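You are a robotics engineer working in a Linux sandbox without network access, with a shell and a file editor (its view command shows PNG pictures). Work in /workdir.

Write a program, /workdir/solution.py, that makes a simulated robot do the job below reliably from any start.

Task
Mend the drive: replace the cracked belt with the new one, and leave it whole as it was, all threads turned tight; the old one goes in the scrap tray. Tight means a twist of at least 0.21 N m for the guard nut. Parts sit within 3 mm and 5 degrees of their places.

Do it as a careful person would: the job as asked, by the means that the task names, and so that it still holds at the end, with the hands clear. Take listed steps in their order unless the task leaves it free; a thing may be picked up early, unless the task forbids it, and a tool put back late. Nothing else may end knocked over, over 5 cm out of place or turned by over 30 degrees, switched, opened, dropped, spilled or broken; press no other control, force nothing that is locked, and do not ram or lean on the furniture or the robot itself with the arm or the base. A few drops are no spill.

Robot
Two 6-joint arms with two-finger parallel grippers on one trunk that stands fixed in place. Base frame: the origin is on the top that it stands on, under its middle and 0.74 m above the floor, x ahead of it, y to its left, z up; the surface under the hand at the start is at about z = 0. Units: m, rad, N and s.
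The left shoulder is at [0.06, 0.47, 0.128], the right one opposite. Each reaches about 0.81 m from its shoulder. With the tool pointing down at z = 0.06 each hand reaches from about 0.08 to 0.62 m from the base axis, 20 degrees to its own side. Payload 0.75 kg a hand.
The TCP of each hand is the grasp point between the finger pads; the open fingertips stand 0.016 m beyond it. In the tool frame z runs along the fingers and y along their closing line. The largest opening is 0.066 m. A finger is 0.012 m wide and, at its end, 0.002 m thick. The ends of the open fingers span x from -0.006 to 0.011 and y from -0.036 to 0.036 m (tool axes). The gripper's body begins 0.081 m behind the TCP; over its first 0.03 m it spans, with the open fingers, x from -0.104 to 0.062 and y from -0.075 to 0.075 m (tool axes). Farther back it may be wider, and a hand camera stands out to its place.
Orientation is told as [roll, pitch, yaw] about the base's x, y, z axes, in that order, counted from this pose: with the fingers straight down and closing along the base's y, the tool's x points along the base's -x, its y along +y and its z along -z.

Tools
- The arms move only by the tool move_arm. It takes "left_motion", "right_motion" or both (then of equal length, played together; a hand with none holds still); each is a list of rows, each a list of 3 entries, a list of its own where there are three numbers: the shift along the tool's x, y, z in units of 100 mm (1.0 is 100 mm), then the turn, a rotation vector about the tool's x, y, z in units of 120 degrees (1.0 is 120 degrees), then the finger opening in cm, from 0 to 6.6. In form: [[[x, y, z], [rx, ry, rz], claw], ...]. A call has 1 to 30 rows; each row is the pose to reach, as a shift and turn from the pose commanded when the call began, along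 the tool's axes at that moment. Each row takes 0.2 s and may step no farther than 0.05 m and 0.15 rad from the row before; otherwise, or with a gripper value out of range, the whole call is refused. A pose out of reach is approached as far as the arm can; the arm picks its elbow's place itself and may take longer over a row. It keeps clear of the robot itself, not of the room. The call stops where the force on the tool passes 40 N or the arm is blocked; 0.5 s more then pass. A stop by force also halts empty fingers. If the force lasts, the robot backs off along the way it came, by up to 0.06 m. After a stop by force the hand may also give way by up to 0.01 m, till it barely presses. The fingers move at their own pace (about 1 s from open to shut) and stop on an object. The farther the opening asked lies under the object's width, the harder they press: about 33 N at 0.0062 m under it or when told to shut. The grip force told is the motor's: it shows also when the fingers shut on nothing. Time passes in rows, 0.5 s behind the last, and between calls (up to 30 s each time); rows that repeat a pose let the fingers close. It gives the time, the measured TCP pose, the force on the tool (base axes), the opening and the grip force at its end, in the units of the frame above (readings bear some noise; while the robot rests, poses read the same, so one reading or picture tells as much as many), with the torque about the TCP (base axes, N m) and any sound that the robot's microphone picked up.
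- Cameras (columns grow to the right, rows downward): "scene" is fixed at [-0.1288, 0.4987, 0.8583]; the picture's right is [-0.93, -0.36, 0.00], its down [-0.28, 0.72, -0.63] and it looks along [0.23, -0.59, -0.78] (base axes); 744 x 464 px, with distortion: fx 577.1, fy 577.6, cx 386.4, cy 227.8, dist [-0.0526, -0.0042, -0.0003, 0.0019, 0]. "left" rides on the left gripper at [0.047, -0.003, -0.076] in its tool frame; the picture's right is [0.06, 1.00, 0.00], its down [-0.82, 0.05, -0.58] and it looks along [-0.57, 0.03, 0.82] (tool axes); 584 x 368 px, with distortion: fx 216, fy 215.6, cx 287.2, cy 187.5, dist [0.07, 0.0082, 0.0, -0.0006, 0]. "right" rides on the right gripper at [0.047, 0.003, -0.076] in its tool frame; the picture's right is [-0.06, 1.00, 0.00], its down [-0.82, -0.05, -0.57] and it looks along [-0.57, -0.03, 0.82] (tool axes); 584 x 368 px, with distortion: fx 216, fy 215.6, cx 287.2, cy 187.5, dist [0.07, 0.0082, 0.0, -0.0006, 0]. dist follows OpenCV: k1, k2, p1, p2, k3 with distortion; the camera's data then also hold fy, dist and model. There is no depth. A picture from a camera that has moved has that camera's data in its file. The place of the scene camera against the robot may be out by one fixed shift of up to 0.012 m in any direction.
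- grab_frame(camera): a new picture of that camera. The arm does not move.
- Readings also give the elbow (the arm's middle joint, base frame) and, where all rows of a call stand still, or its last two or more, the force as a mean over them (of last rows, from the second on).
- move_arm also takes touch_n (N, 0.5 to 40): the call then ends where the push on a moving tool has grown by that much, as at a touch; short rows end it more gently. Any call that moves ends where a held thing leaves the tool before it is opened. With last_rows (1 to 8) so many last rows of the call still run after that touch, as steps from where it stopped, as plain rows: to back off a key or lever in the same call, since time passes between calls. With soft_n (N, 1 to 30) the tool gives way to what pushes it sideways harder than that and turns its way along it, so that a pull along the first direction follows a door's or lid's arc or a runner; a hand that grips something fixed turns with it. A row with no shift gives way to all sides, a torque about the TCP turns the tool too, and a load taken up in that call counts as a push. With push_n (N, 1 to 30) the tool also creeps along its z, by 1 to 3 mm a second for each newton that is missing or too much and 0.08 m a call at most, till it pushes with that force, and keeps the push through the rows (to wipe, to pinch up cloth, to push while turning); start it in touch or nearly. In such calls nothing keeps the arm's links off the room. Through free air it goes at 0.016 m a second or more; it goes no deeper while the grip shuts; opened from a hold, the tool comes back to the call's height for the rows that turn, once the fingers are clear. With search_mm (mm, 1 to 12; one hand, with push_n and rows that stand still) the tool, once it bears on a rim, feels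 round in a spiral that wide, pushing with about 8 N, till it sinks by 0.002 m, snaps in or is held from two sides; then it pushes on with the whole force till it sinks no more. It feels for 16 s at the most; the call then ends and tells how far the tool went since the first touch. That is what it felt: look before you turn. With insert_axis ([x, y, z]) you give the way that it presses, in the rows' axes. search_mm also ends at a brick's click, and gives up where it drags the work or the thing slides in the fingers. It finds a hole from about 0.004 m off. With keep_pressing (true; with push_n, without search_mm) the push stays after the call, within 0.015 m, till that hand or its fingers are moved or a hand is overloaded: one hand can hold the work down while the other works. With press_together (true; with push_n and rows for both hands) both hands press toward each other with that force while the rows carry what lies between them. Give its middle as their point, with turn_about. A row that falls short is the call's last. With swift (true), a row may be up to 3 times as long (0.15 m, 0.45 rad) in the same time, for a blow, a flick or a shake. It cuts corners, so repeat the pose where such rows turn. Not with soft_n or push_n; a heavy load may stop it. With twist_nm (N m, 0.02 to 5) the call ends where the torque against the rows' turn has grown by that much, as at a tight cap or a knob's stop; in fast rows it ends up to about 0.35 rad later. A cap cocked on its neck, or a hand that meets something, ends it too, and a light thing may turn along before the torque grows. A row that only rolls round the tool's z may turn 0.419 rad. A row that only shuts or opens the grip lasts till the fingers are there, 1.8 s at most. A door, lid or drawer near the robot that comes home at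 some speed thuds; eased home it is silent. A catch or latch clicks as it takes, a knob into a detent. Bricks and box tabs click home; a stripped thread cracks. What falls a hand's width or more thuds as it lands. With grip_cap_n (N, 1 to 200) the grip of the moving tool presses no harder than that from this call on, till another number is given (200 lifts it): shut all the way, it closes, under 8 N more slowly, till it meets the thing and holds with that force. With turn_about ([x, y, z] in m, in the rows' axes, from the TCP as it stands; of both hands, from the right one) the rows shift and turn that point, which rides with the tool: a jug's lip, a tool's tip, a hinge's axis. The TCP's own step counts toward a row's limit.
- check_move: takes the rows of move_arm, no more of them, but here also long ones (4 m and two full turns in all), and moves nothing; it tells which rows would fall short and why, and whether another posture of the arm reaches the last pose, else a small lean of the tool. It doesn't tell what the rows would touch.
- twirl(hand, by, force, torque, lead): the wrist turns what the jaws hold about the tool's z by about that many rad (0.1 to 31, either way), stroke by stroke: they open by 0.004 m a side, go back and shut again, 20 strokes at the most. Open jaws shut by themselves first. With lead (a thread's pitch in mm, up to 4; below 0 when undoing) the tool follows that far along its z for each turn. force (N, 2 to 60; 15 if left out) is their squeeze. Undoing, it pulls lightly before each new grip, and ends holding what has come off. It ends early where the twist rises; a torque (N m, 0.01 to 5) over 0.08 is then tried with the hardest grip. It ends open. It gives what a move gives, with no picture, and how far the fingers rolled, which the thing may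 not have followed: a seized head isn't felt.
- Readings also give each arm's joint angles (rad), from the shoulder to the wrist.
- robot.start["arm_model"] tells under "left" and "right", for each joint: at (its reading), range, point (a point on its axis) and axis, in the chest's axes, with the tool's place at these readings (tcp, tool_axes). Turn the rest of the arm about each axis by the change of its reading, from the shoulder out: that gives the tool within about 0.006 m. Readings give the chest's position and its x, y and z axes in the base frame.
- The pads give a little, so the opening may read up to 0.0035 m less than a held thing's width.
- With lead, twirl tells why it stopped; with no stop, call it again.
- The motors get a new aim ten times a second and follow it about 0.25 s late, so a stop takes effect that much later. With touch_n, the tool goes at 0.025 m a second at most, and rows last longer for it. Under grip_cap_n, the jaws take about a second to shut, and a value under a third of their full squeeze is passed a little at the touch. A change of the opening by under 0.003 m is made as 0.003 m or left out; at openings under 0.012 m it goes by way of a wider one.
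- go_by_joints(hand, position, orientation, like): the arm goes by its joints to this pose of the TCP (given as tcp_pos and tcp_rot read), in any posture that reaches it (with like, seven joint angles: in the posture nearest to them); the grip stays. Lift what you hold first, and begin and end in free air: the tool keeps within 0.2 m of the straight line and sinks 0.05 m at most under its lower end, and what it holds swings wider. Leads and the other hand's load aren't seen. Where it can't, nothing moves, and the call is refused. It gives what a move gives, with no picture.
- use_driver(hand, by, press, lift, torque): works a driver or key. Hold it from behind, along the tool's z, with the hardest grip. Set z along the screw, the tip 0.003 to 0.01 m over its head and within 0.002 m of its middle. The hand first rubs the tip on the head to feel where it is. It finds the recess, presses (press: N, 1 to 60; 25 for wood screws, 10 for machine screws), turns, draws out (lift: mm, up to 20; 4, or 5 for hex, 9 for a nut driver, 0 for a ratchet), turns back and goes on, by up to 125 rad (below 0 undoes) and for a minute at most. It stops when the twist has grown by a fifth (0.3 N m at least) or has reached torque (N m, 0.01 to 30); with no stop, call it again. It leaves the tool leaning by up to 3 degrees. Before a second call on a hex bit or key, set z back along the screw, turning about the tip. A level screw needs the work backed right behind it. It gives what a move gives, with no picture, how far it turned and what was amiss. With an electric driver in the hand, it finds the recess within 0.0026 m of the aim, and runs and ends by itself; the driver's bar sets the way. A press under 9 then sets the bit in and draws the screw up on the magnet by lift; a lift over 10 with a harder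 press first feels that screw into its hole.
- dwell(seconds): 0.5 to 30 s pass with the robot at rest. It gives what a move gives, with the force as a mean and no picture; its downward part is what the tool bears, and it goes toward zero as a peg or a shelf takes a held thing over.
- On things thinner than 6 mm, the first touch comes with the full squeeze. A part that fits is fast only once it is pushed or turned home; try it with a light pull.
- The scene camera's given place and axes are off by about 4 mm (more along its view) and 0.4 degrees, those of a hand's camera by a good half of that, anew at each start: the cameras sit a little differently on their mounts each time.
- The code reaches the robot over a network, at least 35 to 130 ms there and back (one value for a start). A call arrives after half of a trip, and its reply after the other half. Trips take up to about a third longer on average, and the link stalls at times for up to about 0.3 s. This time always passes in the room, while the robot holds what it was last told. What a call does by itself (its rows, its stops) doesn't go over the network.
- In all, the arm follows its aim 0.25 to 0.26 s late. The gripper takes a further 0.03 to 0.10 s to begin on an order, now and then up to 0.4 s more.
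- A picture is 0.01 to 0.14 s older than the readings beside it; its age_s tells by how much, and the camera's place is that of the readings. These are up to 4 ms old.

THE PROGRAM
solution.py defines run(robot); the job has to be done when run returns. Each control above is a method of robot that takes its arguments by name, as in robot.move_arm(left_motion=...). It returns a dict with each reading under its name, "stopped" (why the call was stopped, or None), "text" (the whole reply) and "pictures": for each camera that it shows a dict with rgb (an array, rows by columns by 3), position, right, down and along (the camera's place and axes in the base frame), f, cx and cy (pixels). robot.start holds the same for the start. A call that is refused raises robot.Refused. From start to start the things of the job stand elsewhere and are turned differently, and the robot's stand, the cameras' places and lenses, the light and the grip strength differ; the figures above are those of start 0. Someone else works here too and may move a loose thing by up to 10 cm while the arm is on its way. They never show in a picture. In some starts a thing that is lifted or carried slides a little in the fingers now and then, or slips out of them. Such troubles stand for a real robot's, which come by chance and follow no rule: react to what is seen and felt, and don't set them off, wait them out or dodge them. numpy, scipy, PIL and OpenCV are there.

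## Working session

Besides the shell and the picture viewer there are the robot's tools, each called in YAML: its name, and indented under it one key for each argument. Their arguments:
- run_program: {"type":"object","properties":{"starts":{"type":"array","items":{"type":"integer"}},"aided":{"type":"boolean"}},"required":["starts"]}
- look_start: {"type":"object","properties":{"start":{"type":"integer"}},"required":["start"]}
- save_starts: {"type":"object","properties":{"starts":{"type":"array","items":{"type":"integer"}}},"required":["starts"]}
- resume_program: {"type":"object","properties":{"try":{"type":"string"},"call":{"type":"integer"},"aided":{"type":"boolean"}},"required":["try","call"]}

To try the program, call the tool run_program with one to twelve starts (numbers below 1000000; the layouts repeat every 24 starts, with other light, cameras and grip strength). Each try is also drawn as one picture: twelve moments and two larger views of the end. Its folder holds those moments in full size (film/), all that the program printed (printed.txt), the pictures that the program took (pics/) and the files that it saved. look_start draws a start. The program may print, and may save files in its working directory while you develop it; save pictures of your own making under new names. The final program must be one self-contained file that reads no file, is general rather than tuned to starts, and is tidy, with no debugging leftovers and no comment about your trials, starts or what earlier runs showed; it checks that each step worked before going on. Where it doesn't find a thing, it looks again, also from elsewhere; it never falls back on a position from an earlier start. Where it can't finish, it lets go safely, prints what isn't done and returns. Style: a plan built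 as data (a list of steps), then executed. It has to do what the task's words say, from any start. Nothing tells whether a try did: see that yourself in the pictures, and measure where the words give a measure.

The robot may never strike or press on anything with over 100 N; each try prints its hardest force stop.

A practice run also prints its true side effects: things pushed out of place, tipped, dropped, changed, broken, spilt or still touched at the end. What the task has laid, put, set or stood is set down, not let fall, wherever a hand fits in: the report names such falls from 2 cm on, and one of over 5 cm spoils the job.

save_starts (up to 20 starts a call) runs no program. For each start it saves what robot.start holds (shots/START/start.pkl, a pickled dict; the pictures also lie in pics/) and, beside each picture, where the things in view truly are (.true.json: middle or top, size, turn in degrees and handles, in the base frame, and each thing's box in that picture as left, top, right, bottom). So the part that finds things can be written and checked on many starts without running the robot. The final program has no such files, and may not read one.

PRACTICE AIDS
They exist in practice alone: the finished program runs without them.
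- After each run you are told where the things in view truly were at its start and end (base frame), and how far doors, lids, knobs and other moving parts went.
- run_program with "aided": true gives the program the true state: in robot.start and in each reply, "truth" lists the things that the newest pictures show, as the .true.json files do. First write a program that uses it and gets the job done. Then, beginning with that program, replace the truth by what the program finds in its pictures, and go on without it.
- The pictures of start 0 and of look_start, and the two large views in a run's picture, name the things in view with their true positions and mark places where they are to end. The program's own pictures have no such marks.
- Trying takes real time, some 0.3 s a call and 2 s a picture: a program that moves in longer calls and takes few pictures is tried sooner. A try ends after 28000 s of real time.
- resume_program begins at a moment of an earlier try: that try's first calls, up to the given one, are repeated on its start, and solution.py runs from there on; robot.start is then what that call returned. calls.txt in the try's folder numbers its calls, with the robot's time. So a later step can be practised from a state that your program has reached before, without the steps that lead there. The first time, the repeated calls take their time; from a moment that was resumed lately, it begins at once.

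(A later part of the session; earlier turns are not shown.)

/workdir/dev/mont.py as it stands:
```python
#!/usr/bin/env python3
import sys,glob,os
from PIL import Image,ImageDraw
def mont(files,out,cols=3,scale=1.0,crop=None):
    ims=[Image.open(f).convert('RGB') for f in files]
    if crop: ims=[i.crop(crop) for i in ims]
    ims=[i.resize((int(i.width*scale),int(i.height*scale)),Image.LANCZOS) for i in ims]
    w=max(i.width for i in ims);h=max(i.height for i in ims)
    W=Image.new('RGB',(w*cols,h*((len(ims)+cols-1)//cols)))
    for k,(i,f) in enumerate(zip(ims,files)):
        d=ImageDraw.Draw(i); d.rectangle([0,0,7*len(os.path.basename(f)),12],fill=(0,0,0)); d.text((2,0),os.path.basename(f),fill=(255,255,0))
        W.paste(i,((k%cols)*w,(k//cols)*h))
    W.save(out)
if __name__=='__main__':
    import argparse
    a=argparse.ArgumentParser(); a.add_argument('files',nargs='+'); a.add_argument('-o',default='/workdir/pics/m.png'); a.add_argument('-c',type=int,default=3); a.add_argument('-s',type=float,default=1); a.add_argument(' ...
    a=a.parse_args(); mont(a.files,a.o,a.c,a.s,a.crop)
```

run_program:
  starts: [1,3,4,7,9,12,13,15,20,21,22,23]
  aided: true

```text
start 1: the program ran to its end; ended at 88 s after 44 calls; force stops 0; side effects: none; picture: runs/017_start1/film.png
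truly, at the start (base frame, m): large toothed pulley middle [0.12, 0.152, 0.063], turned -90.0 degrees; new belt middle [0.041, -0.27, 0.008], turned 71.0 degrees; belt guard middle [0.12, 0.1, 0.11], turned -90.0 degrees; guard nut middle [0.12, 0.212, 0.117], turned -90.0 degrees; guard nut middle [0.12, -0.012, 0.117], turned -90.0 degrees; cracked belt middle [0.12, 0.101, 0.064], turned -90.0 degrees; scrap tray top [0.195, -0.22, 0.008], turned 90.0 degrees; leaflet middle [0.378, 0.21, 0.133], turned -109.0 degrees; scrap tray middle [0.195, -0.22, 0.023], turned -90.0 degrees
truly, at the end (base frame, m): large toothed pulley middle [0.12, 0.152, 0.063], turned -90.0 degrees; new belt middle [0.041, -0.27, 0.008], turned 71.0 degrees; belt guard middle [0.12, 0.1, 0.11], turned -90.0 degrees; guard nut middle [0.12, 0.212, 0.117], turned -90.0 degrees; guard nut middle [0.12, -0.012, 0.117], turned -90.0 degrees; cracked belt middle [0.12, 0.101, 0.064], turned -90.0 degrees; scrap tray top [0.195, -0.22, 0.008], turned 90.0 degrees; leaflet middle [0.378, 0.21, 0.133], turned -109.0 degrees; scrap tray middle [0.195, -0.22, 0.023], turned -90.0 degrees; roll of belting middle [0.62, -0.48, 0.02], turned 90.0 degrees
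left rest [ 0.01   0.25   0.306 -0.016  0.014 -0.01 ] None
right rest [-0.003  0.249  0.306  0.015  0.013  0.001] None
right [0.   0.25 0.31 0.   0.   1.05] err [-0.3 -1.1 -0.9  0.3 -0.  -0. ] None
right [1.47 0.22 0.28 0.   0.   0.  ] err [-0.4 -0.6 -2.7 -0.7 -0.9 -0. ] None
right [1.47 0.28 0.19 0.   0.   0.52] err [ 2.8 -0.8 -0.3 -0.6 -0.5  0.3] None
right [ 1.47  0.36  0.19  0.    0.   -0.44] err [-2.   1.2 -1.4 -0.4 -0.2  0.2] None
right [1.47 0.45 0.18 0.   0.   0.  ] err [ 1.1 -0.4 -4.8 -0.7 -0.  -0.2] None
right [1.47 0.3  0.29 0.   0.   1.4 ] err [-0.  -0.5 -0.7 -0.  -0.1  0.1] None
right [ 1.47  0.3   0.29  0.    0.   -1.4 ] err [ 0.8  0.2  1.8  0.6 -0.1 -0.1] None
right [ 1.47  0.3   0.29  0.    0.   -2.79] err [-0.6  0.2 -1.1 -0.  -0.  -0.1] None
right [0.   0.25 0.31 0.   0.   0.  ] err [-0.7 -1.4 -2.   0.8  0.7 -0. ] None
left [ 0.    0.25  0.31  0.    0.   -1.05] err [-0.8  1.5 -0.8 -0.6 -0.2 -0.1] None
left [-1.41  0.22  0.28  0.    0.    0.  ] err [-0.6 -1.2 -2.5  0.8 -0.9 -0. ] None
left [-1.41  0.28  0.19  0.    0.    0.52] err [ 0.9  0.8 -2.1  0.5 -0.3  0.2] None
left [-1.41  0.36  0.19  0.    0.   -0.44] err [ 0.4 -1.   0.   0.2 -0.2  0.3] None
left [-1.41  0.45  0.18  0.    0.    0.  ] err [ 1.2  1.3 -4.   0.4  0.1  0. ] None
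left [-1.41  0.3   0.29  0.    0.    1.4 ] err [-1.6 -0.7 -0.1 -0.3  0.  -0.2] None
left [-1.41  0.3   0.29  0.    0.   -1.4 ] err [ 1.7  0.7  1.9 -0.2 -0.2  0. ] None
left [-1.41  0.3   0.29  0.    0.    2.79] err [-1.  -1.7 -2.9  0.   0.2 -0.6] None
left [0.   0.25 0.31 0.   0.   0.  ] err [ 0.5  2.3 -3.9 -0.8  0.9  0.2] None

start 3: the program ran to its end; ended at 87 s after 44 calls; force stops 0; side effects: none; picture: runs/017_start3/film.png
truly, at the start (base frame, m): large toothed pulley middle [0.12, 0.152, 0.063], turned -90.0 degrees; small toothed pulley middle [0.12, 0.04, 0.063], turned -90.0 degrees; new belt middle [0.018, -0.237, 0.008], turned -22.0 degrees; belt guard middle [0.12, 0.1, 0.11], turned -90.0 degrees; large pulley flange middle [0.12, 0.152, 0.082], turned -90.0 degrees; guard nut middle [0.12, 0.212, 0.117], turned -90.0 degrees; small pulley flange middle [0.12, 0.04, 0.082], turned -90.0 degrees; guard nut middle [0.12, -0.012, 0.117], turned -90.0 degrees; cracked belt middle [0.12, 0.101, 0.064], turned -90.0 degrees; leaflet middle [0.351, 0.177, 0.133], turned -74.0 degrees; scrap tray middle [0.195, -0.22, 0.023], turned -90.0 degrees
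truly, at the end (base frame, m): large toothed pulley middle [0.12, 0.152, 0.063], turned -90.0 degrees; small toothed pulley middle [0.12, 0.04, 0.063], turned -90.0 degrees; new belt middle [0.018, -0.237, 0.008], turned -22.0 degrees; belt guard middle [0.12, 0.1, 0.11], turned -90.0 degrees; large pulley flange middle [0.12, 0.152, 0.082], turned -90.0 degrees; guard nut middle [0.12, 0.212, 0.117], turned -90.0 degrees; small pulley flange middle [0.12, 0.04, 0.082], turned -90.0 degrees; guard nut middle [0.12, -0.012, 0.117], turned -90.0 degrees; cracked belt middle [0.12, 0.101, 0.064], turned -90.0 degrees; leaflet middle [0.351, 0.177, 0.133], turned -74.0 degrees; scrap tray middle [0.195, -0.22, 0.023], turned -90.0 degrees; roll of belting middle [0.62, -0.48, 0.02], turned 90.0 degrees
left rest [ 0.011  0.249  0.306 -0.018  0.012 -0.013] None
right rest [-0.014  0.249  0.308  0.011  0.007  0.014] None
right [0.   0.25 0.31 0.   0.   1.05] err [ 0.6 -0.5 -1.5  0.6 -0.2  0.1] None
right [1.47 0.22 0.28 0.   0.   0.  ] err [-0.3  1.3 -1.8 -0.5 -0.9 -0.3] None
right [1.47 0.28 0.19 0.   0.   0.52] err [-0.6  0.1 -1.2 -0.2 -0.2  0.1] None
right [ 1.47  0.36  0.19  0.    0.   -0.44] err [ 1.  -0.  -3.2 -0.6 -0.1  0. ] None
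right [1.47 0.45 0.18 0.   0.   0.  ] err [-1.1  0.1 -2.  -0.5  0.1  0.2] None
right [1.47 0.3  0.29 0.   0.   1.4 ] err [ 0.7  0.6 -0.3  0.  -0.3 -0.2] None
right [ 1.47  0.3   0.29  0.    0.   -1.4 ] err [-0.5 -2.1 -0.2 -0.3  0.1  0.3] None
right [ 1.47  0.3   0.29  0.    0.   -2.79] err [ 1.1  0.7  2.5  0.7 -0.3  0. ] None
right [0.   0.25 0.31 0.   0.   0.  ] err [-1.8 -0.3 -4.   0.9  0.6 -0.1] None
left [ 0.    0.25  0.31  0.    0.   -1.05] err [-1.1  0.8  1.8 -0.5 -0.5 -0.1] None
left [-1.41  0.22  0.28  0.    0.    0.  ] err [ 1.2  0.4 -3.1  0.8 -0.6 -0.1] None
left [-1.41  0.28  0.19  0.    0.    0.52] err [-0.4  1.1 -0.6  0.3 -0.1  0.3] None
left [-1.41  0.36  0.19  0.    0.   -0.44] err [ 1.7 -0.3 -0.5  0.2 -0.2 -0. ] None
left [-1.41  0.45  0.18  0.    0.    0.  ] err [-2.3  1.1 -6.6  1.2  0.2  0.2] None
left [-1.41  0.3   0.29  0.    0.    1.4 ] err [ 0.6 -0.3  0.5 -0.3 -0.1  0.1] None
left [-1.41  0.3   0.29  0.    0.   -1.4 ] err [ 0.5 -0.2  1.1 -0.4 -0.  -0.2] None
left [-1.41  0.3   0.29  0.    0.    2.79] err [ 0.4 -0.9 -1.2  0.2 -0.3  0.1] None
left [0.   0.25 0.31 0.   0.   0.  ] err [-0.1  0.3 -4.2 -0.9  0.9  0. ] None

start 4: the program ran to its end; ended at 87 s after 44 calls; force stops 0; side effects: none; picture: runs/017_start4/film.png
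truly, at the start (base frame, m): new belt middle [0.303, 0.017, 0.008], turned 140.0 degrees; belt guard middle [0.18, -0.1, 0.11], turned 90.0 degrees; guard nut middle [0.18, -0.212, 0.117], turned 90.0 degrees; guard nut middle [0.18, 0.012, 0.117], turned 90.0 degrees; scrap tray top [0.214, 0.249, 0.008], turned -1.0 degrees; scrap tray middle [0.214, 0.249, 0.023], turned 179.0 degrees
truly, at the end (base frame, m): new belt middle [0.303, 0.017, 0.008], turned 140.0 degrees; belt guard middle [0.18, -0.1, 0.11], turned 90.0 degrees; guard nut middle [0.18, -0.212, 0.117], turned 90.0 degrees; guard nut middle [0.18, 0.012, 0.117], turned 90.0 degrees; scrap tray top [0.214, 0.249, 0.008], turned -1.0 degrees; scrap tray middle [0.214, 0.249, 0.023], turned 179.0 degrees
left rest [ 0.015  0.25   0.307 -0.014  0.012 -0.012] None
right rest [-0.007  0.251  0.307  0.009  0.011  0.007] None
left [ 0.    0.25  0.31  0.    0.   -1.05] err [-0.4  0.9 -1.8 -0.6  0.3  0. ] None
left [-1.36  0.22  0.28  0.    0.    0.  ] err [-1.2  0.5 -1.8  0.4 -1.2  0.1] None
left [-1.36  0.28  0.19  0.    0.    0.52] err [-0.4 -0.5 -0.9  0.3 -0.4 -0.2] None
left [-1.36  0.36  0.19  0.    0.   -0.44] err [ 1.4  1.  -1.9  0.6 -0.1  0.2] None
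left [-1.36  0.45  0.18  0.    0.    0.  ] err [-2.  -1.7 -3.7  0.5  0.3 -0.4] None
left [-1.36  0.3   0.29  0.    0.    1.4 ] err [-0.1 -0.2 -0.9 -0.2 -0.2  0.1] None
left [-1.36  0.3   0.29  0.    0.   -1.4 ] err [-0.3  1.1  2.1 -0.3  0.1  0.3] None
left [-1.36  0.3   0.29  0.    0.    2.79] err [ 0.8 -0.8 -1.3  0.1 -0.3  0. ] None
left [0.   0.25 0.31 0.   0.   0.  ] err [ 0.8  1.1 -3.4 -1.   0.7  0. ] None
right [0.   0.25 0.31 0.   0.   1.05] err [-1.8 -0.2  1.5  0.3 -0.3  0.4] None
right [1.26 0.22 0.28 0.   0.   0.  ] err [-0.3  1.5 -3.4 -0.8 -0.6 -0.4] None
right [1.26 0.28 0.19 0.   0.   0.52] err [ 1.5 -1.6  0.2 -0.3 -0.3 -0.1] None
right [ 1.26  0.36  0.19  0.    0.   -0.44] err [ 0.6  1.6  0.  -0.1  0.1 -0.1] None
right [1.26 0.45 0.18 0.   0.   0.  ] err [-0.8 -1.4 -7.  -1.3  0.2  0.3] None
right [1.26 0.3  0.29 0.   0.   1.4 ] err [ 0.8 -0.7 -0.9  0.5 -0.1 -0.4] None
right [ 1.26  0.3   0.29  0.    0.   -1.4 ] err [-0.8  0.2  2.5  0.5 -0.1  0.2] None
right [ 1.26  0.3   0.29  0.    0.   -2.79] err [ 2.1 -0.9 -1.8 -0.2 -0.3 -0.3] None
right [0.   0.25 0.31 0.   0.   0.  ] err [-0.9 -1.  -2.4  1.   0.6 -0.1] None

start 7: the program ran to its end; ended at 86 s after 44 calls; force stops 0; side effects: none; picture: runs/017_start7/film.png
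truly, at the start (base frame, m): large toothed pulley middle [0.13, -0.152, 0.063], turned 90.0 degrees; small toothed pulley middle [0.13, -0.04, 0.063], turned 90.0 degrees; new belt middle [0.215, 0.1, 0.008], turned 91.0 degrees; belt guard middle [0.13, -0.1, 0.11], turned 90.0 degrees; large pulley flange middle [0.13, -0.152, 0.082], turned 90.0 degrees; guard nut middle [0.13, -0.212, 0.117], turned 90.0 degrees; small pulley flange middle [0.13, -0.04, 0.082], turned 90.0 degrees; guard nut middle [0.13, 0.012, 0.117], turned 90.0 degrees; cracked belt middle [0.13, -0.101, 0.064], turned 90.0 degrees; scrap tray top [0.055, 0.22, 0.008], turned -90.0 degrees; scrap tray middle [0.055, 0.22, 0.023], turned 90.0 degrees
truly, at the end (base frame, m): large toothed pulley middle [0.13, -0.152, 0.063], turned 90.0 degrees; small toothed pulley middle [0.13, -0.04, 0.063], turned 90.0 degrees; new belt middle [0.215, 0.1, 0.008], turned 91.0 degrees; belt guard middle [0.13, -0.1, 0.11], turned 90.0 degrees; large pulley flange middle [0.13, -0.152, 0.082], turned 90.0 degrees; guard nut middle [0.13, -0.212, 0.117], turned 90.0 degrees; small pulley flange middle [0.13, -0.04, 0.082], turned 90.0 degrees; guard nut middle [0.13, 0.012, 0.117], turned 90.0 degrees; cracked belt middle [0.13, -0.101, 0.064], turned 90.0 degrees; scrap tray top [0.055, 0.22, 0.008], turned -90.0 degrees
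left rest [ 0.012  0.25   0.305 -0.014  0.012 -0.008] None
right rest [-0.004  0.25   0.307  0.012  0.016  0.002] None
left [ 0.    0.25  0.31  0.    0.   -1.05] err [ 0.1  1.4 -1.7 -0.6 -0.   0. ] None
left [-1.45  0.22  0.28  0.    0.    0.  ] err [-0.4 -0.6 -1.7  0.5 -0.9 -0. ] None
left [-1.45  0.28  0.19  0.    0.    0.52] err [-0.3  0.5 -0.9  0.2 -0.2 -0. ] None
left [-1.45  0.36  0.19  0.    0.   -0.44] err [ 0.2  0.9 -0.6  0.6 -0.1  0. ] None
left [-1.45  0.45  0.18  0.    0.    0.  ] err [ 0.1  1.2 -6.   1.   0.1  0.2] None
left [-1.45  0.3   0.29  0.    0.    1.4 ] err [ 0.4 -1.2  0.1 -0.3 -0.2  0. ] None
left [-1.45  0.3   0.29  0.    0.   -1.4 ] err [-0.   1.6  0.4 -0.1 -0.   0.1] None
left [-1.45  0.3   0.29  0.    0.    2.79] err [ 0.4 -2.5  0.5 -0.2 -0.1 -0.3] None
left [0.   0.25 0.31 0.   0.   0.  ] err [ 0.1  1.9 -3.1 -0.7  0.8  0.3] None
right [0.   0.25 0.31 0.   0.   1.05] err [-0.8 -1.  -0.3  0.3 -0.5  0.2] None
right [1.38 0.22 0.28 0.   0.   0.  ] err [ 0.5  0.4 -2.5 -1.  -0.8  0.1] None
right [1.38 0.28 0.19 0.   0.   0.52] err [ 1.4 -0.3 -0.8 -0.2 -0.2 -0.2] None
right [ 1.38  0.36  0.19  0.    0.   -0.44] err [-1.6  0.9 -0.8 -0.3  0.1  0.4] None
right [1.38 0.45 0.18 0.   0.   0.  ] err [ 1.2 -1.8 -5.4 -0.7  0.  -0.3] None
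right [1.38 0.3  0.29 0.   0.   1.4 ] err [-1.1  0.6 -0.6  0.4 -0.2 -0.3] None
right [ 1.38  0.3   0.29  0.    0.   -1.4 ] err [ 1.   0.1  3.3  0.4 -0.2  0. ] None
right [ 1.38  0.3   0.29  0.    0.   -2.79] err [-0.8  1.4 -2.1 -0.1 -0.1  0.2] None
right [0.   0.25 0.31 0.   0.   0.  ] err [-0.  -1.4 -2.5  1.   0.9 -0. ] None

start 9: the program ran to its end; ended at 89 s after 44 calls; force stops 0; side effects: none; picture: runs/017_start9/film.png
truly, at the start (base frame, m): large toothed pulley middle [0.12, 0.152, 0.063], turned -90.0 degrees; small toothed pulley middle [0.12, 0.04, 0.063], turned -90.0 degrees; new belt middle [0.019, -0.214, 0.008], turned 153.0 degrees; belt guard middle [0.12, 0.1, 0.11], turned -90.0 degrees; large pulley flange middle [0.12, 0.152, 0.082], turned -90.0 degrees; guard nut middle [0.12, 0.212, 0.117], turned -90.0 degrees; small pulley flange middle [0.12, 0.04, 0.082], turned -90.0 degrees; guard nut middle [0.12, -0.012, 0.117], turned -90.0 degrees; cracked belt middle [0.12, 0.101, 0.064], turned -90.0 degrees; scrap tray top [0.195, -0.22, 0.008], turned 90.0 degrees; leaflet middle [0.411, 0.06, 0.133], turned -92.0 degrees; scrap tray middle [0.195, -0.22, 0.023], turned -90.0 degrees
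truly, at the end (base frame, m): large toothed pulley middle [0.12, 0.152, 0.063], turned -90.0 degrees; small toothed pulley middle [0.12, 0.04, 0.063], turned -90.0 degrees; new belt middle [0.019, -0.214, 0.008], turned 153.0 degrees; belt guard middle [0.12, 0.1, 0.11], turned -90.0 degrees; large pulley flange middle [0.12, 0.152, 0.082], turned -90.0 degrees; guard nut middle [0.12, 0.212, 0.117], turned -90.0 degrees; small pulley flange middle [0.12, 0.04, 0.082], turned -90.0 degrees; guard nut middle [0.12, -0.012, 0.117], turned -90.0 degrees; cracked belt middle [0.12, 0.101, 0.064], turned -90.0 degrees; scrap tray top [0.195, -0.22, 0.008], turned 90.0 degrees; scrap tray middle [0.195, -0.22, 0.023], turned -90.0 degrees; roll of belting middle [0.62, -0.48, 0.02], turned 90.0 degrees
left rest [ 0.006  0.251  0.306 -0.014  0.014 -0.004] None
right rest [-0.019  0.249  0.307  0.013  0.012  0.019] None
right [0.   0.25 0.31 0.   0.   1.05] err [ 0.6  0.4 -2.   0.6 -0.1 -0.1] None
right [1.47 0.22 0.28 0.   0.   0.  ] err [-0.   0.3 -2.6 -0.8 -1.2 -0.1] None
right [1.47 0.28 0.19 0.   0.   0.52] err [-0.5 -0.1 -2.1 -0.4 -0.6  0.2] None
right [ 1.47  0.36  0.19  0.    0.   -0.44] err [ 0.4  0.7 -0.7 -0.2 -0.   0.2] None
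right [1.47 0.45 0.18 0.   0.   0.  ] err [-2.4 -0.9 -3.2 -0.8  0.1 -0.1] None
right [1.47 0.3  0.29 0.   0.   1.4 ] err [ 2.4  1.7 -0.   0.2 -0.2 -0.3] None
right [ 1.47  0.3   0.29  0.    0.   -1.4 ] err [-2.  -1.9 -0.1 -0.3  0.2  0.2] None
right [ 1.47  0.3   0.29  0.    0.   -2.79] err [ 2.9  1.5  1.6  0.9 -0.2 -0.4] None
right [0.   0.25 0.31 0.   0.   0.  ] err [ 1.9 -1.1 -2.   0.9  0.8  0.3] None
left [ 0.    0.25  0.31  0.    0.   -1.05] err [-1.3  2.  -1.1 -0.5  0.   0.1] None
left [-1.41  0.22  0.28  0.    0.    0.  ] err [-0.9 -0.5 -0.6  0.7 -0.9 -0.1] None
left [-1.41  0.28  0.19  0.    0.    0.52] err [ 0.2 -1.  -1.6  0.3 -0.3  0.4] None
left [-1.41  0.36  0.19  0.    0.   -0.44] err [ 0.1  1.3 -0.8  0.1  0.1  0. ] None
left [-1.41  0.45  0.18  0.    0.    0.  ] err [-1.2  2.  -5.7  1.1 -0.1 -0.5] None
left [-1.41  0.3   0.29  0.    0.    1.4 ] err [ 0.3 -0.7 -1.8 -0.3 -0.1 -0. ] None
left [-1.41  0.3   0.29  0.    0.   -1.4 ] err [-0.8  0.   2.9 -0.4 -0.1 -0.1] None
left [-1.41  0.3   0.29  0.    0.    2.79] err [ 0.2 -0.7 -0.4 -0.1  0.1  0.1] None
left [0.   0.25 0.31 0.   0.   0.  ] err [ 0.9  0.7 -3.  -0.8  0.8 -0.1] None

start 12: the program ran to its end; ended at 82 s after 44 calls; force stops 0; side effects: none; picture: runs/017_start12/film.png
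truly, at the start (base frame, m): large toothed pulley middle [0.13, -0.202, 0.063], turned 90.0 degrees; small toothed pulley middle [0.13, -0.09, 0.063], turned 90.0 degrees; new belt middle [0.25, -0.052, 0.008], turned -76.0 degrees; belt guard middle [0.13, -0.15, 0.11], turned 90.0 degrees; large pulley flange middle [0.13, -0.202, 0.082], turned 90.0 degrees; guard nut middle [0.13, -0.262, 0.117], turned 90.0 degrees; guard nut middle [0.13, -0.038, 0.117], turned 90.0 degrees; cracked belt middle [0.13, -0.151, 0.064], turned 90.0 degrees
truly, at the end (base frame, m): large toothed pulley middle [0.13, -0.202, 0.063], turned 90.0 degrees; small toothed pulley middle [0.13, -0.09, 0.063], turned 90.0 degrees; new belt middle [0.25, -0.052, 0.008], turned -76.0 degrees; belt guard middle [0.13, -0.15, 0.11], turned 90.0 degrees; large pulley flange middle [0.13, -0.202, 0.082], turned 90.0 degrees; guard nut middle [0.13, -0.262, 0.117], turned 90.0 degrees; guard nut middle [0.13, -0.038, 0.117], turned 90.0 degrees; cracked belt middle [0.13, -0.151, 0.064], turned 90.0 degrees
left rest [ 0.     0.25   0.31   0.     0.005 -0.   ] None
right rest [-0.002  0.25   0.307  0.003  0.007  0.005] None
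left [ 0.    0.25  0.31  0.    0.   -1.05] err [-0.6  0.3 -1.5 -0.1 -0.1  0.1] None
left [-1.46  0.22  0.28  0.    0.    0.  ] err [-1.  -1.  -3.9  1.  -1.1  0.2] None
left [-1.46  0.28  0.19  0.    0.    0.52] err [-0.9  1.8 -0.9  0.5 -0.5  0.3] None
left [-1.46  0.36  0.19  0.    0.   -0.44] err [ 0.9  0.3 -3.   0.4 -0.3  0.1] None
left [-1.46  0.45  0.18  0.    0.    0.  ] err [ 0.3 -0.9 -1.6  0.4  0.  -0.3] None
left [-1.46  0.3   0.29  0.    0.    1.4 ] err [-0.6 -1.5 -1.2  0.4  0.1 -0.1] None
left [-1.46  0.3   0.29  0.    0.   -1.4 ] err [ 0.1  0.5 -0.2 -0.2 -0.1 -0.1] None
left [-1.46  0.3   0.29  0.    0.    2.79] err [ 0.7 -1.4  0.5 -0.2 -0.1  0.2] None
left [0.   0.25 0.31 0.   0.   0.  ] err [-0.4  2.  -1.4 -0.8  0.7  0. ] None
right [0.   0.25 0.31 0.   0.   1.05] err [-1.7  0.4  1.7 -0.1 -0.6 -0.1] None
right [1.36 0.22 0.28 0.   0.   0.  ] err [-0.3  1.7 -3.8 -1.3 -0.7 -0.2] None
right [1.36 0.28 0.19 0.   0.   0.52] err [-0.4 -0.9 -1.1 -0.5 -0.2  0.1] None
right [ 1.36  0.36  0.19  0.    0.   -0.44] err [ 0.3  0.1  0.3 -0.2 -0.  -0.2] None
right [1.36 0.45 0.18 0.   0.   0.  ] err [ 1.1 -2.  -6.4 -0.8 -0.1  0.2] None
right [1.36 0.3  0.29 0.   0.   1.4 ] err [-1.8  0.9 -2.6  0.2 -0.1  0.3] None
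right [ 1.36  0.3   0.29  0.    0.   -1.4 ] err [ 0.3 -1.3  0.   0.  -0.  -0.1] None
right [ 1.36  0.3   0.29  0.    0.   -2.79] err [-0.3  1.4  2.8  0.8 -0.3  0.4] None
right [0.   0.25 0.31 0.   0.   0.  ] err [ 1.  -3.  -2.5  1.   0.7 -0.4] None

start 13: the program ran to its end; ended at 88 s after 44 calls; force stops 0; side effects: none; picture: runs/017_start13/film.png
truly, at the start (base frame, m): large toothed pulley middle [0.18, -0.152, 0.063], turned 90.0 degrees; small toothed pulley middle [0.18, -0.04, 0.063], turned 90.0 degrees; new belt middle [0.276, 0.047, 0.008], turned 73.0 degrees; belt guard middle [0.18, -0.1, 0.11], turned 90.0 degrees; large pulley flange middle [0.18, -0.152, 0.082], turned 90.0 degrees; guard nut middle [0.18, -0.212, 0.117], turned 90.0 degrees; small pulley flange middle [0.18, -0.04, 0.082], turned 90.0 degrees; guard nut middle [0.18, 0.012, 0.117], turned 90.0 degrees; cracked belt middle [0.18, -0.101, 0.064], turned 90.0 degrees; scrap tray middle [0.105, 0.22, 0.023], turned 90.0 degrees
truly, at the end (base frame, m): large toothed pulley middle [0.18, -0.152, 0.063], turned 90.0 degrees; small toothed pulley middle [0.18, -0.04, 0.063], turned 90.0 degrees; new belt middle [0.276, 0.047, 0.008], turned 73.0 degrees; belt guard middle [0.18, -0.1, 0.11], turned 90.0 degrees; large pulley flange middle [0.18, -0.152, 0.082], turned 90.0 degrees; guard nut middle [0.18, -0.212, 0.117], turned 90.0 degrees; small pulley flange middle [0.18, -0.04, 0.082], turned 90.0 degrees; guard nut middle [0.18, 0.012, 0.117], turned 90.0 degrees; cracked belt middle [0.18, -0.101, 0.064], turned 90.0 degrees; scrap tray middle [0.105, 0.22, 0.023], turned 90.0 degrees
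left rest [ 0.011  0.248  0.309 -0.014  0.005 -0.009] None
right rest [-0.014  0.249  0.306  0.01   0.009  0.012] None
left [ 0.    0.25  0.31  0.    0.   -1.05] err [ 0.4  0.9  0.  -0.2 -0.4  0. ] None
left [-1.36  0.22  0.28  0.    0.    0.  ] err [-0.4 -0.8 -1.5  0.4 -0.6  0. ] None
left [-1.36  0.28  0.19  0.    0.    0.52] err [-1.7  1.4 -2.1  0.4 -0.2 -0.2] None
left [-1.36  0.36  0.19  0.    0.   -0.44] err [ 1.1  0.5 -1.1  0.2 -0.   0. ] None
left [-1.36  0.45  0.18  0.    0.    0.  ] err [-1.1  1.4 -5.3  1.   0.3 -0.2] None
left [-1.36  0.3   0.29  0.    0.    1.4 ] err [ 1.6  0.2  0.3 -0.2 -0.3  0.4] None
left [-1.36  0.3   0.29  0.    0.   -1.4 ] err [-0.8  0.3  1.9 -0.4 -0.   0. ] None
left [-1.36  0.3   0.29  0.    0.    2.79] err [ 1.5 -1.6 -3.4  0.3 -0.2  0.1] None
left [0.   0.25 0.31 0.   0.   0.  ] err [-0.5  0.3 -3.7 -1.   0.7  0.2] None
right [0.   0.25 0.31 0.   0.   1.05] err [-2.   0.1  3.8  0.4 -0.9  0.1] None
right [1.26 0.22 0.28 0.   0.   0.  ] err [-0.1  1.9 -2.  -0.5 -0.3 -0.1] None
right [1.26 0.28 0.19 0.   0.   0.52] err [ 0.5  0.2 -0.2 -0.2 -0.1  0.1] None
right [ 1.26  0.36  0.19  0.    0.   -0.44] err [ 1.7 -1.2 -1.6 -0.5  0.2 -0. ] None
right [1.26 0.45 0.18 0.   0.   0.  ] err [-0.2 -0.7 -3.5 -0.3 -0.1  0.2] None
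right [1.26 0.3  0.29 0.   0.   1.4 ] err [ 0.2  2.3 -0.9  0.1  0.1  0.1] None
right [ 1.26  0.3   0.29  0.    0.   -1.4 ] err [ 0.   0.1 -0.8  0.3 -0.2  0.1] None
right [ 1.26  0.3   0.29  0.    0.   -2.79] err [-0.7 -1.7  3.  -0.1  0.1 -0. ] None
right [0.   0.25 0.31 0.   0.   0.  ] err [-0.9 -1.1 -3.8  0.9  0.7 -0. ] None

start 15: the program ran to its end; ended at 88 s after 44 calls; force stops 0; side effects: none; picture: runs/017_start15/film.png
truly, at the start (base frame, m): large toothed pulley middle [0.12, 0.152, 0.063], turned -90.0 degrees; small toothed pulley middle [0.12, 0.04, 0.063], turned -90.0 degrees; new belt middle [0.018, -0.171, 0.008], turned 100.0 degrees; belt guard middle [0.12, 0.1, 0.11], turned -90.0 degrees; large pulley flange middle [0.12, 0.152, 0.082], turned -90.0 degrees; guard nut middle [0.12, 0.212, 0.117], turned -90.0 degrees; small pulley flange middle [0.12, 0.04, 0.082], turned -90.0 degrees; guard nut middle [0.12, -0.012, 0.117], turned -90.0 degrees; cracked belt middle [0.12, 0.101, 0.064], turned -90.0 degrees; leaflet middle [0.401, 0.224, 0.133], turned -100.0 degrees; scrap tray middle [0.195, -0.22, 0.023], turned -90.0 degrees
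truly, at the end (base frame, m): large toothed pulley middle [0.12, 0.152, 0.063], turned -90.0 degrees; small toothed pulley middle [0.12, 0.04, 0.063], turned -90.0 degrees; new belt middle [0.018, -0.171, 0.008], turned 100.0 degrees; belt guard middle [0.12, 0.1, 0.11], turned -90.0 degrees; large pulley flange middle [0.12, 0.152, 0.082], turned -90.0 degrees; guard nut middle [0.12, 0.212, 0.117], turned -90.0 degrees; small pulley flange middle [0.12, 0.04, 0.082], turned -90.0 degrees; guard nut middle [0.12, -0.012, 0.117], turned -90.0 degrees; cracked belt middle [0.12, 0.101, 0.064], turned -90.0 degrees; leaflet middle [0.401, 0.224, 0.133], turned -100.0 degrees; scrap tray middle [0.195, -0.22, 0.023], turned -90.0 degrees; roll of belting middle [0.62, -0.48, 0.02], turned 90.0 degrees
left rest [ 0.005  0.249  0.307 -0.017  0.007 -0.005] None
right rest [-0.009  0.25   0.308  0.01   0.003  0.009] None
right [0.   0.25 0.31 0.   0.   1.05] err [-0.8 -1.3 -1.7  0.6  0.2 -0.1] None
right [1.47 0.22 0.28 0.   0.   0.  ] err [-1.5 -0.1 -2.  -0.6 -1.   0. ] None
right [1.47 0.28 0.19 0.   0.   0.52] err [ 0.7 -0.4 -0.2 -0.5 -0.1 -0.1] None
right [ 1.47  0.36  0.19  0.    0.   -0.44] err [ 1.1  1.2 -2.2 -0.5 -0.3 -0.2] None
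right [1.47 0.45 0.18 0.   0.   0.  ] err [ 0.8  0.3 -3.4 -0.6  0.1 -0.1] None
right [1.47 0.3  0.29 0.   0.   1.4 ] err [-1.2 -0.9 -0.5  0.5 -0.3  0.5] None
right [ 1.47  0.3   0.29  0.    0.   -1.4 ] err [-0.  -0.7  1.   0.2  0.   0. ] None
right [ 1.47  0.3   0.29  0.    0.   -2.79] err [-0.6  0.6 -1.8 -0.  -0.1  0.2] None
right [0.   0.25 0.31 0.   0.   0.  ] err [ 0.1 -2.6 -2.6  0.7  0.6 -0.1] None
left [ 0.    0.25  0.31  0.    0.   -1.05] err [-2.   1.6  1.2 -0.4 -0.4  0.1] None
left [-1.41  0.22  0.28  0.    0.    0.  ] err [ 1.8  0.5 -1.3  0.5 -0.6  0. ] None
left [-1.41  0.28  0.19  0.    0.    0.52] err [ 0.3  0.6 -1.7  0.5 -0.2 -0. ] None
left [-1.41  0.36  0.19  0.    0.   -0.44] err [-0.1  0.5 -1.3  0.5 -0.1 -0.2] None
left [-1.41  0.45  0.18  0.    0.    0.  ] err [-0.   0.8 -4.6  0.9  0.  -0.2] None
left [-1.41  0.3   0.29  0.    0.    1.4 ] err [ 0.6  0.3  0.1 -0.5 -0.2  0.4] None
left [-1.41  0.3   0.29  0.    0.   -1.4 ] err [-0.1 -0.4  0.3 -0.1 -0.  -0.2] None
left [-1.41  0.3   0.29  0.    0.    2.79] err [ 1.2 -0.1 -0.8  0.1  0.1  0.2] None
left [0.   0.25 0.31 0.   0.   0.  ] err [-0.8  1.  -3.5 -0.8  0.7  0. ] None

start 20: the program ran to its end; ended at 89 s after 44 calls; force stops 0; side effects: none; picture: runs/017_start20/film.png
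truly, at the start (base frame, m): large toothed pulley middle [0.18, -0.152, 0.063], turned 90.0 degrees; small toothed pulley middle [0.18, -0.04, 0.063], turned 90.0 degrees; new belt middle [0.27, 0.13, 0.008], turned -52.0 degrees; belt guard middle [0.18, -0.1, 0.11], turned 90.0 degrees; large pulley flange middle [0.18, -0.152, 0.082], turned 90.0 degrees; guard nut middle [0.18, -0.212, 0.117], turned 90.0 degrees; small pulley flange middle [0.18, -0.04, 0.082], turned 90.0 degrees; guard nut middle [0.18, 0.012, 0.117], turned 90.0 degrees; cracked belt middle [0.18, -0.101, 0.064], turned 90.0 degrees; scrap tray middle [0.105, 0.22, 0.023], turned 90.0 degrees
truly, at the end (base frame, m): large toothed pulley middle [0.18, -0.152, 0.063], turned 90.0 degrees; small toothed pulley middle [0.18, -0.04, 0.063], turned 90.0 degrees; new belt middle [0.27, 0.13, 0.008], turned -52.0 degrees; belt guard middle [0.18, -0.1, 0.11], turned 90.0 degrees; large pulley flange middle [0.18, -0.152, 0.082], turned 90.0 degrees; guard nut middle [0.18, -0.212, 0.117], turned 90.0 degrees; small pulley flange middle [0.18, -0.04, 0.082], turned 90.0 degrees; guard nut middle [0.18, 0.012, 0.117], turned 90.0 degrees; cracked belt middle [0.18, -0.101, 0.064], turned 90.0 degrees; scrap tray middle [0.105, 0.22, 0.023], turned 90.0 degrees
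left rest [ 0.013  0.249  0.307 -0.01   0.007 -0.01 ] None
right rest [-0.01   0.251  0.306  0.019  0.016  0.007] None
left [ 0.    0.25  0.31  0.    0.   -1.05] err [-0.7 -0.   0.3 -0.6 -0.   0.1] None
left [-1.36  0.22  0.28  0.    0.    0.  ] err [-0.4 -0.  -3.3  1.1 -0.7 -0. ] None
left [-1.36  0.28  0.19  0.    0.    0.52] err [-1.3 -0.4 -0.5  0.2 -0.4 -0.1] None
left [-1.36  0.36  0.19  0.    0.   -0.44] err [ 1.   0.5  0.1 -0.  -0.2  0. ] None
left [-1.36  0.45  0.18  0.    0.    0.  ] err [-0.8  0.7 -3.6  0.9  0.1 -0.3] None
left [-1.36  0.3   0.29  0.    0.    1.4 ] err [ 0.7 -0.5 -2.3  0.2 -0.1  0.4] None
left [-1.36  0.3   0.29  0.    0.   -1.4 ] err [-0.6 -0.1 -0.7 -0.1 -0.2  0.1] None
left [-1.36  0.3   0.29  0.    0.    2.79] err [-0.2  0.4  1.4 -0.3 -0.1 -0.1] None
left [0.   0.25 0.31 0.   0.   0.  ] err [ 0.4  2.4 -2.6 -0.9  0.5  0.3] None
right [0.   0.25 0.31 0.   0.   1.05] err [-0.4 -1.4 -1.8  0.4 -0.1  0.1] None
right [1.26 0.22 0.28 0.   0.   0.  ] err [-0.2  0.9 -1.9 -0.8 -0.8  0.3] None
right [1.26 0.28 0.19 0.   0.   0.52] err [-0.1 -0.9 -0.7 -0.3 -0.3 -0.2] None
right [ 1.26  0.36  0.19  0.    0.   -0.44] err [ 0.5 -0.8 -0.6 -0.2  0.2  0.1] None
right [1.26 0.45 0.18 0.   0.   0.  ] err [-1.   0.2 -4.4 -0.7  0.1 -0. ] None
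right [1.26 0.3  0.29 0.   0.   1.4 ] err [-0.1  0.5 -0.9  0.2 -0.1 -0.1] None
right [ 1.26  0.3   0.29  0.    0.   -1.4 ] err [-0.7 -1.5  2.4 -0.  -0.1  0. ] None
right [ 1.26  0.3   0.29  0.    0.   -2.79] err [ 1.3  0.4 -0.4  0.2 -0.1 -0. ] None
right [0.   0.25 0.31 0.   0.   0.  ] err [-0.1 -2.6 -1.9  0.7  0.7 -0.1] None

start 21: the program ran to its end; ended at 89 s after 44 calls; force stops 0; side effects: none; picture: runs/017_start21/film.png
truly, at the start (base frame, m): large toothed pulley middle [0.18, -0.152, 0.063], turned 90.0 degrees; small toothed pulley middle [0.18, -0.04, 0.063], turned 90.0 degrees; new belt middle [0.287, 0.05, 0.008], turned 58.0 degrees; belt guard middle [0.18, -0.1, 0.11], turned 90.0 degrees; large pulley flange middle [0.18, -0.152, 0.082], turned 90.0 degrees; guard nut middle [0.18, -0.212, 0.117], turned 90.0 degrees; small pulley flange middle [0.18, -0.04, 0.082], turned 90.0 degrees; guard nut middle [0.18, 0.012, 0.117], turned 90.0 degrees; cracked belt middle [0.18, -0.101, 0.064], turned 90.0 degrees; scrap tray middle [0.105, 0.22, 0.023], turned 90.0 degrees
truly, at the end (base frame, m): large toothed pulley middle [0.18, -0.152, 0.063], turned 90.0 degrees; small toothed pulley middle [0.18, -0.04, 0.063], turned 90.0 degrees; new belt middle [0.287, 0.05, 0.008], turned 58.0 degrees; belt guard middle [0.18, -0.1, 0.11], turned 90.0 degrees; large pulley flange middle [0.18, -0.152, 0.082], turned 90.0 degrees; guard nut middle [0.18, -0.212, 0.117], turned 90.0 degrees; small pulley flange middle [0.18, -0.04, 0.082], turned 90.0 degrees; guard nut middle [0.18, 0.012, 0.117], turned 90.0 degrees; cracked belt middle [0.18, -0.101, 0.064], turned 90.0 degrees; scrap tray middle [0.105, 0.22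, 0.023], turned 90.0 degrees
left rest [ 0.013  0.25   0.307 -0.023  0.01  -0.006] None
right rest [-0.006  0.249  0.308  0.01   0.003  0.003] None
left [ 0.    0.25  0.31  0.    0.   -1.05] err [-0.   1.1 -2.6 -0.5  0.1 -0.1] None
left [-1.36  0.22  0.28  0.    0.    0.  ] err [-0.1 -0.3 -2.7  0.9 -0.8 -0. ] None
left [-1.36  0.28  0.19  0.    0.    0.52] err [-1.4  2.4 -0.2  0.4 -0.4 -0.2] None
left [-1.36  0.36  0.19  0.    0.   -0.44] err [ 1.  -0.2 -0.4  0.3 -0.2  0.4] None
left [-1.36  0.45  0.18  0.    0.    0.  ] err [ 1.1  0.9 -4.8  0.9  0.2  0.1] None
left [-1.36  0.3   0.29  0.    0.    1.4 ] err [-2.2 -1.1 -1.3 -0.2 -0.  -0.6] None
left [-1.36  0.3   0.29  0.    0.   -1.4 ] err [ 0.9  1.1  2.8 -0.3 -0.   0.2] None
left [-1.36  0.3   0.29  0.    0.    2.79] err [ 0.  -0.  -3.4  0.6 -0.1 -0.4] None
left [0.   0.25 0.31 0.   0.   0.  ] err [-0.7  1.9 -2.4 -1.   0.8  0. ] None
right [0.   0.25 0.31 0.   0.   1.05] err [-0.7  0.1  1.9  0.4 -0.5 -0. ] None
right [1.26 0.22 0.28 0.   0.   0.  ] err [ 0.1 -0.7 -2.2 -0.7 -0.4  0.3] None
right [1.26 0.28 0.19 0.   0.   0.52] err [ 1.1  0.9 -1.4 -0.3 -0.1 -0. ] None
right [ 1.26  0.36  0.19  0.    0.   -0.44] err [-2.3 -1.4 -0.8 -0.2  0.2  0.3] None
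right [1.26 0.45 0.18 0.   0.   0.  ] err [ 1.1 -2.  -6.  -1.   0.2 -0.2] None
right [1.26 0.3  0.29 0.   0.   1.4 ] err [ 0.6  0.7  0.2  0.3 -0.1 -0.1] None
right [ 1.26  0.3   0.29  0.    0.   -1.4 ] err [-0.9 -1.5  0.7 -0.1  0.  -0. ] None
right [ 1.26  0.3   0.29  0.    0.   -2.79] err [ 2.2  1.   1.1  0.4 -0.4 -0. ] None
right [0.   0.25 0.31 0.   0.   0.  ] err [ 1.6 -0.9 -2.2  1.   0.5 -0. ] None

start 22: the program ran to its end; ended at 87 s after 44 calls; force stops 0; side effects: none; picture: runs/017_start22/film.png
truly, at the start (base frame, m): large toothed pulley middle [0.12, 0.152, 0.063], turned -90.0 degrees; new belt middle [0.011, -0.321, 0.008], turned 165.0 degrees; belt guard middle [0.12, 0.1, 0.11], turned -90.0 degrees; guard nut middle [0.12, 0.212, 0.117], turned -90.0 degrees; guard nut middle [0.12, -0.012, 0.117], turned -90.0 degrees; cracked belt middle [0.12, 0.101, 0.064], turned -90.0 degrees; scrap tray top [0.195, -0.22, 0.008], turned 90.0 degrees; leaflet middle [0.441, 0.184, 0.133], turned -85.0 degrees; scrap tray middle [0.195, -0.22, 0.023], turned -90.0 degrees
truly, at the end (base frame, m): large toothed pulley middle [0.12, 0.152, 0.063], turned -90.0 degrees; new belt middle [0.011, -0.321, 0.008], turned 165.0 degrees; belt guard middle [0.12, 0.1, 0.11], turned -90.0 degrees; guard nut middle [0.12, 0.212, 0.117], turned -90.0 degrees; guard nut middle [0.12, -0.012, 0.117], turned -90.0 degrees; cracked belt middle [0.12, 0.101, 0.064], turned -90.0 degrees; scrap tray top [0.195, -0.22, 0.008], turned 90.0 degrees; leaflet middle [0.441, 0.184, 0.133], turned -85.0 degrees; scrap tray middle [0.195, -0.22, 0.023], turned -90.0 degrees; roll of belting middle [0.62, -0.48, 0.02], turned 90.0 degrees
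left rest [ 0.007  0.251  0.307 -0.014  0.012 -0.005] None
right rest [-0.01   0.25   0.306  0.011  0.007  0.01 ] None
right [0.   0.25 0.31 0.   0.   1.05] err [ 0.4 -0.9 -0.5  0.4 -0.3  0.1] None
right [1.47 0.22 0.28 0.   0.   0.  ] err [ 0.2  0.4 -0.4 -0.4 -0.8  0. ] None
right [1.47 0.28 0.19 0.   0.   0.52] err [-0.4  0.6  0.2 -0.3 -0.3 -0.1] None
right [ 1.47  0.36  0.19  0.    0.   -0.44] err [ 0.6 -1.1 -3.5 -0.8 -0.1  0. ] None
right [1.47 0.45 0.18 0.   0.   0.  ] err [ 1.4  1.  -3.1 -0.2 -0.1 -0.3] None
right [1.47 0.3  0.29 0.   0.   1.4 ] err [-1.7  1.7 -0.6 -0.1 -0.1  0.2] None
right [ 1.47  0.3   0.29  0.    0.   -1.4 ] err [ 0.5 -0.3 -0.4  0.2 -0.1 -0.1] None
right [ 1.47  0.3   0.29  0.    0.   -2.79] err [-1.4 -1.6  1.9 -0.1  0.3  0.5] None
right [0.   0.25 0.31 0.   0.   0.  ] err [ 0.1 -2.4 -2.8  0.8  0.4 -0.1] None
left [ 0.    0.25  0.31  0.    0.   -1.05] err [-0.3  1.2 -2.2 -0.5 -0.1 -0.2] None
left [-1.41  0.22  0.28  0.    0.    0.  ] err [-1.1  0.9 -3.6  0.7 -1.   0.2] None
left [-1.41  0.28  0.19  0.    0.    0.52] err [ 0.4  0.8 -0.1  0.1 -0.5  0.2] None
left [-1.41  0.36  0.19  0.    0.   -0.44] err [-0.  -2.  -0.5  0.4  0.1  0.1] None
left [-1.41  0.45  0.18  0.    0.    0.  ] err [ 0.4  1.8 -4.5  0.7  0.2 -0.1] None
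left [-1.41  0.3   0.29  0.    0.    1.4 ] err [-0.9 -2.1 -0.7 -0.1 -0.3 -0.3] None
left [-1.41  0.3   0.29  0.    0.   -1.4 ] err [-0.3  1.3  0.3  0.   0.   0.1] None
left [-1.41  0.3   0.29  0.    0.    2.79] err [ 0.8 -2.7  1.1 -0.6 -0.5 -0.1] None
left [0.   0.25 0.31 0.   0.   0.  ] err [ 0.4  0.2 -2.7 -1.1  0.7  0.1] None

start 23: the program ran to its end; ended at 91 s after 44 calls; force stops 0; side effects: none; picture: runs/017_start23/film.png
truly, at the start (base frame, m): large toothed pulley middle [0.12, 0.152, 0.063], turned -90.0 degrees; small toothed pulley middle [0.12, 0.04, 0.063], turned -90.0 degrees; new belt middle [0.003, -0.135, 0.008], turned 42.0 degrees; belt guard middle [0.12, 0.1, 0.11], turned -90.0 degrees; large pulley flange middle [0.12, 0.152, 0.082], turned -90.0 degrees; guard nut middle [0.12, 0.212, 0.117], turned -90.0 degrees; guard nut middle [0.12, -0.012, 0.117], turned -90.0 degrees; cracked belt middle [0.12, 0.101, 0.064], turned -90.0 degrees; scrap tray top [0.195, -0.22, 0.008], turned 90.0 degrees; leaflet middle [0.412, 0.093, 0.133], turned -92.0 degrees; scrap tray middle [0.195, -0.22, 0.023], turned -90.0 degrees
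truly, at the end (base frame, m): large toothed pulley middle [0.12, 0.152, 0.063], turned -90.0 degrees; small toothed pulley middle [0.12, 0.04, 0.063], turned -90.0 degrees; new belt middle [0.003, -0.135, 0.008], turned 42.0 degrees; belt guard middle [0.12, 0.1, 0.11], turned -90.0 degrees; large pulley flange middle [0.12, 0.152, 0.082], turned -90.0 degrees; guard nut middle [0.12, 0.212, 0.117], turned -90.0 degrees; guard nut middle [0.12, -0.012, 0.117], turned -90.0 degrees; cracked belt middle [0.12, 0.101, 0.064], turned -90.0 degrees; scrap tray top [0.195, -0.22, 0.008], turned 90.0 degrees; scrap tray middle [0.195, -0.22, 0.023], turned -90.0 degrees; roll of belting middle [0.62, -0.48, 0.02], turned 90.0 degrees
left rest [ 0.008  0.249  0.309 -0.011  0.007 -0.004] None
right rest [-0.015  0.249  0.306  0.019  0.011  0.015] None
right [0.   0.25 0.31 0.   0.   1.05] err [ 0.3 -0.8 -0.8  0.4  0.1 -0.1] None
right [1.47 0.22 0.28 0.   0.   0.  ] err [ 0.1  1.  -3.  -1.  -0.8  0. ] None
right [1.47 0.28 0.19 0.   0.   0.52] err [ 0.3  0.3 -1.  -0.2 -0.3 -0.1] None
right [ 1.47  0.36  0.19  0.    0.   -0.44] err [ 0.  -0.7 -0.4 -0.3 -0.2 -0.1] None
right [1.47 0.45 0.18 0.   0.   0.  ] err [-0.2 -2.4 -7.5 -1.  -0.1 -0.2] None
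right [1.47 0.3  0.29 0.   0.   1.4 ] err [ 0.5  0.4 -0.1  0.4 -0.1 -0.2] None
right [ 1.47  0.3   0.29  0.    0.   -1.4 ] err [-0.2 -0.4  3.8  0.4 -0.1  0. ] None
right [ 1.47  0.3   0.29  0.    0.   -2.79] err [ 0.7  1.4  0.2  0.3 -0.  -0.1] None
right [0.   0.25 0.31 0.   0.   0.  ] err [ 2.1 -0.7 -3.3  0.8  0.8  0.3] None
left [ 0.    0.25  0.31  0.    0.   -1.05] err [-2.5  0.2 -0.7 -0.6 -0.  -0.1] None
left [-1.41  0.22  0.28  0.    0.    0.  ] err [ 1.3  0.3 -2.7  0.4 -0.9  0.1] None
left [-1.41  0.28  0.19  0.    0.    0.52] err [ 0.5 -0.4 -1.7  0.4 -0.2  0.2] None
left [-1.41  0.36  0.19  0.    0.   -0.44] err [ 0.9  1.1 -2.3  0.6 -0.3  0.2] None
left [-1.41  0.45  0.18  0.    0.    0.  ] err [ 0.3 -1.2 -3.5  0.5  0.2 -0.2] None
left [-1.41  0.3   0.29  0.    0.    1.4 ] err [-1.6 -0.3  0.1 -0.2 -0.3 -0.2] None
left [-1.41  0.3   0.29  0.    0.   -1.4 ] err [-0.2  0.1  2.5 -0.3 -0.1  0.3] None
left [-1.41  0.3   0.29  0.    0.    2.79] err [ 0.9 -1.5 -1.6 -0.1  0.  -0.3] None
left [0.   0.25 0.31 0.   0.   0.  ] err [ 0.1  2.1 -2.5 -1.   0.7  0.2] None
```

```bash
cd /workdir && python3 dev/mont.py $(ls runs/017_start1/pics/0*_{left,right}.png | grep -v 000_ | sort) -c 4 -s 0.75 && cp pics/m.png pics/m1.png && python3 dev/mont.py $(ls runs/017_start21/pics/0*_{left,right}.png | grep -v 000_ | sort) -c 4 -s 0.75
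```

```text
(no output)
```

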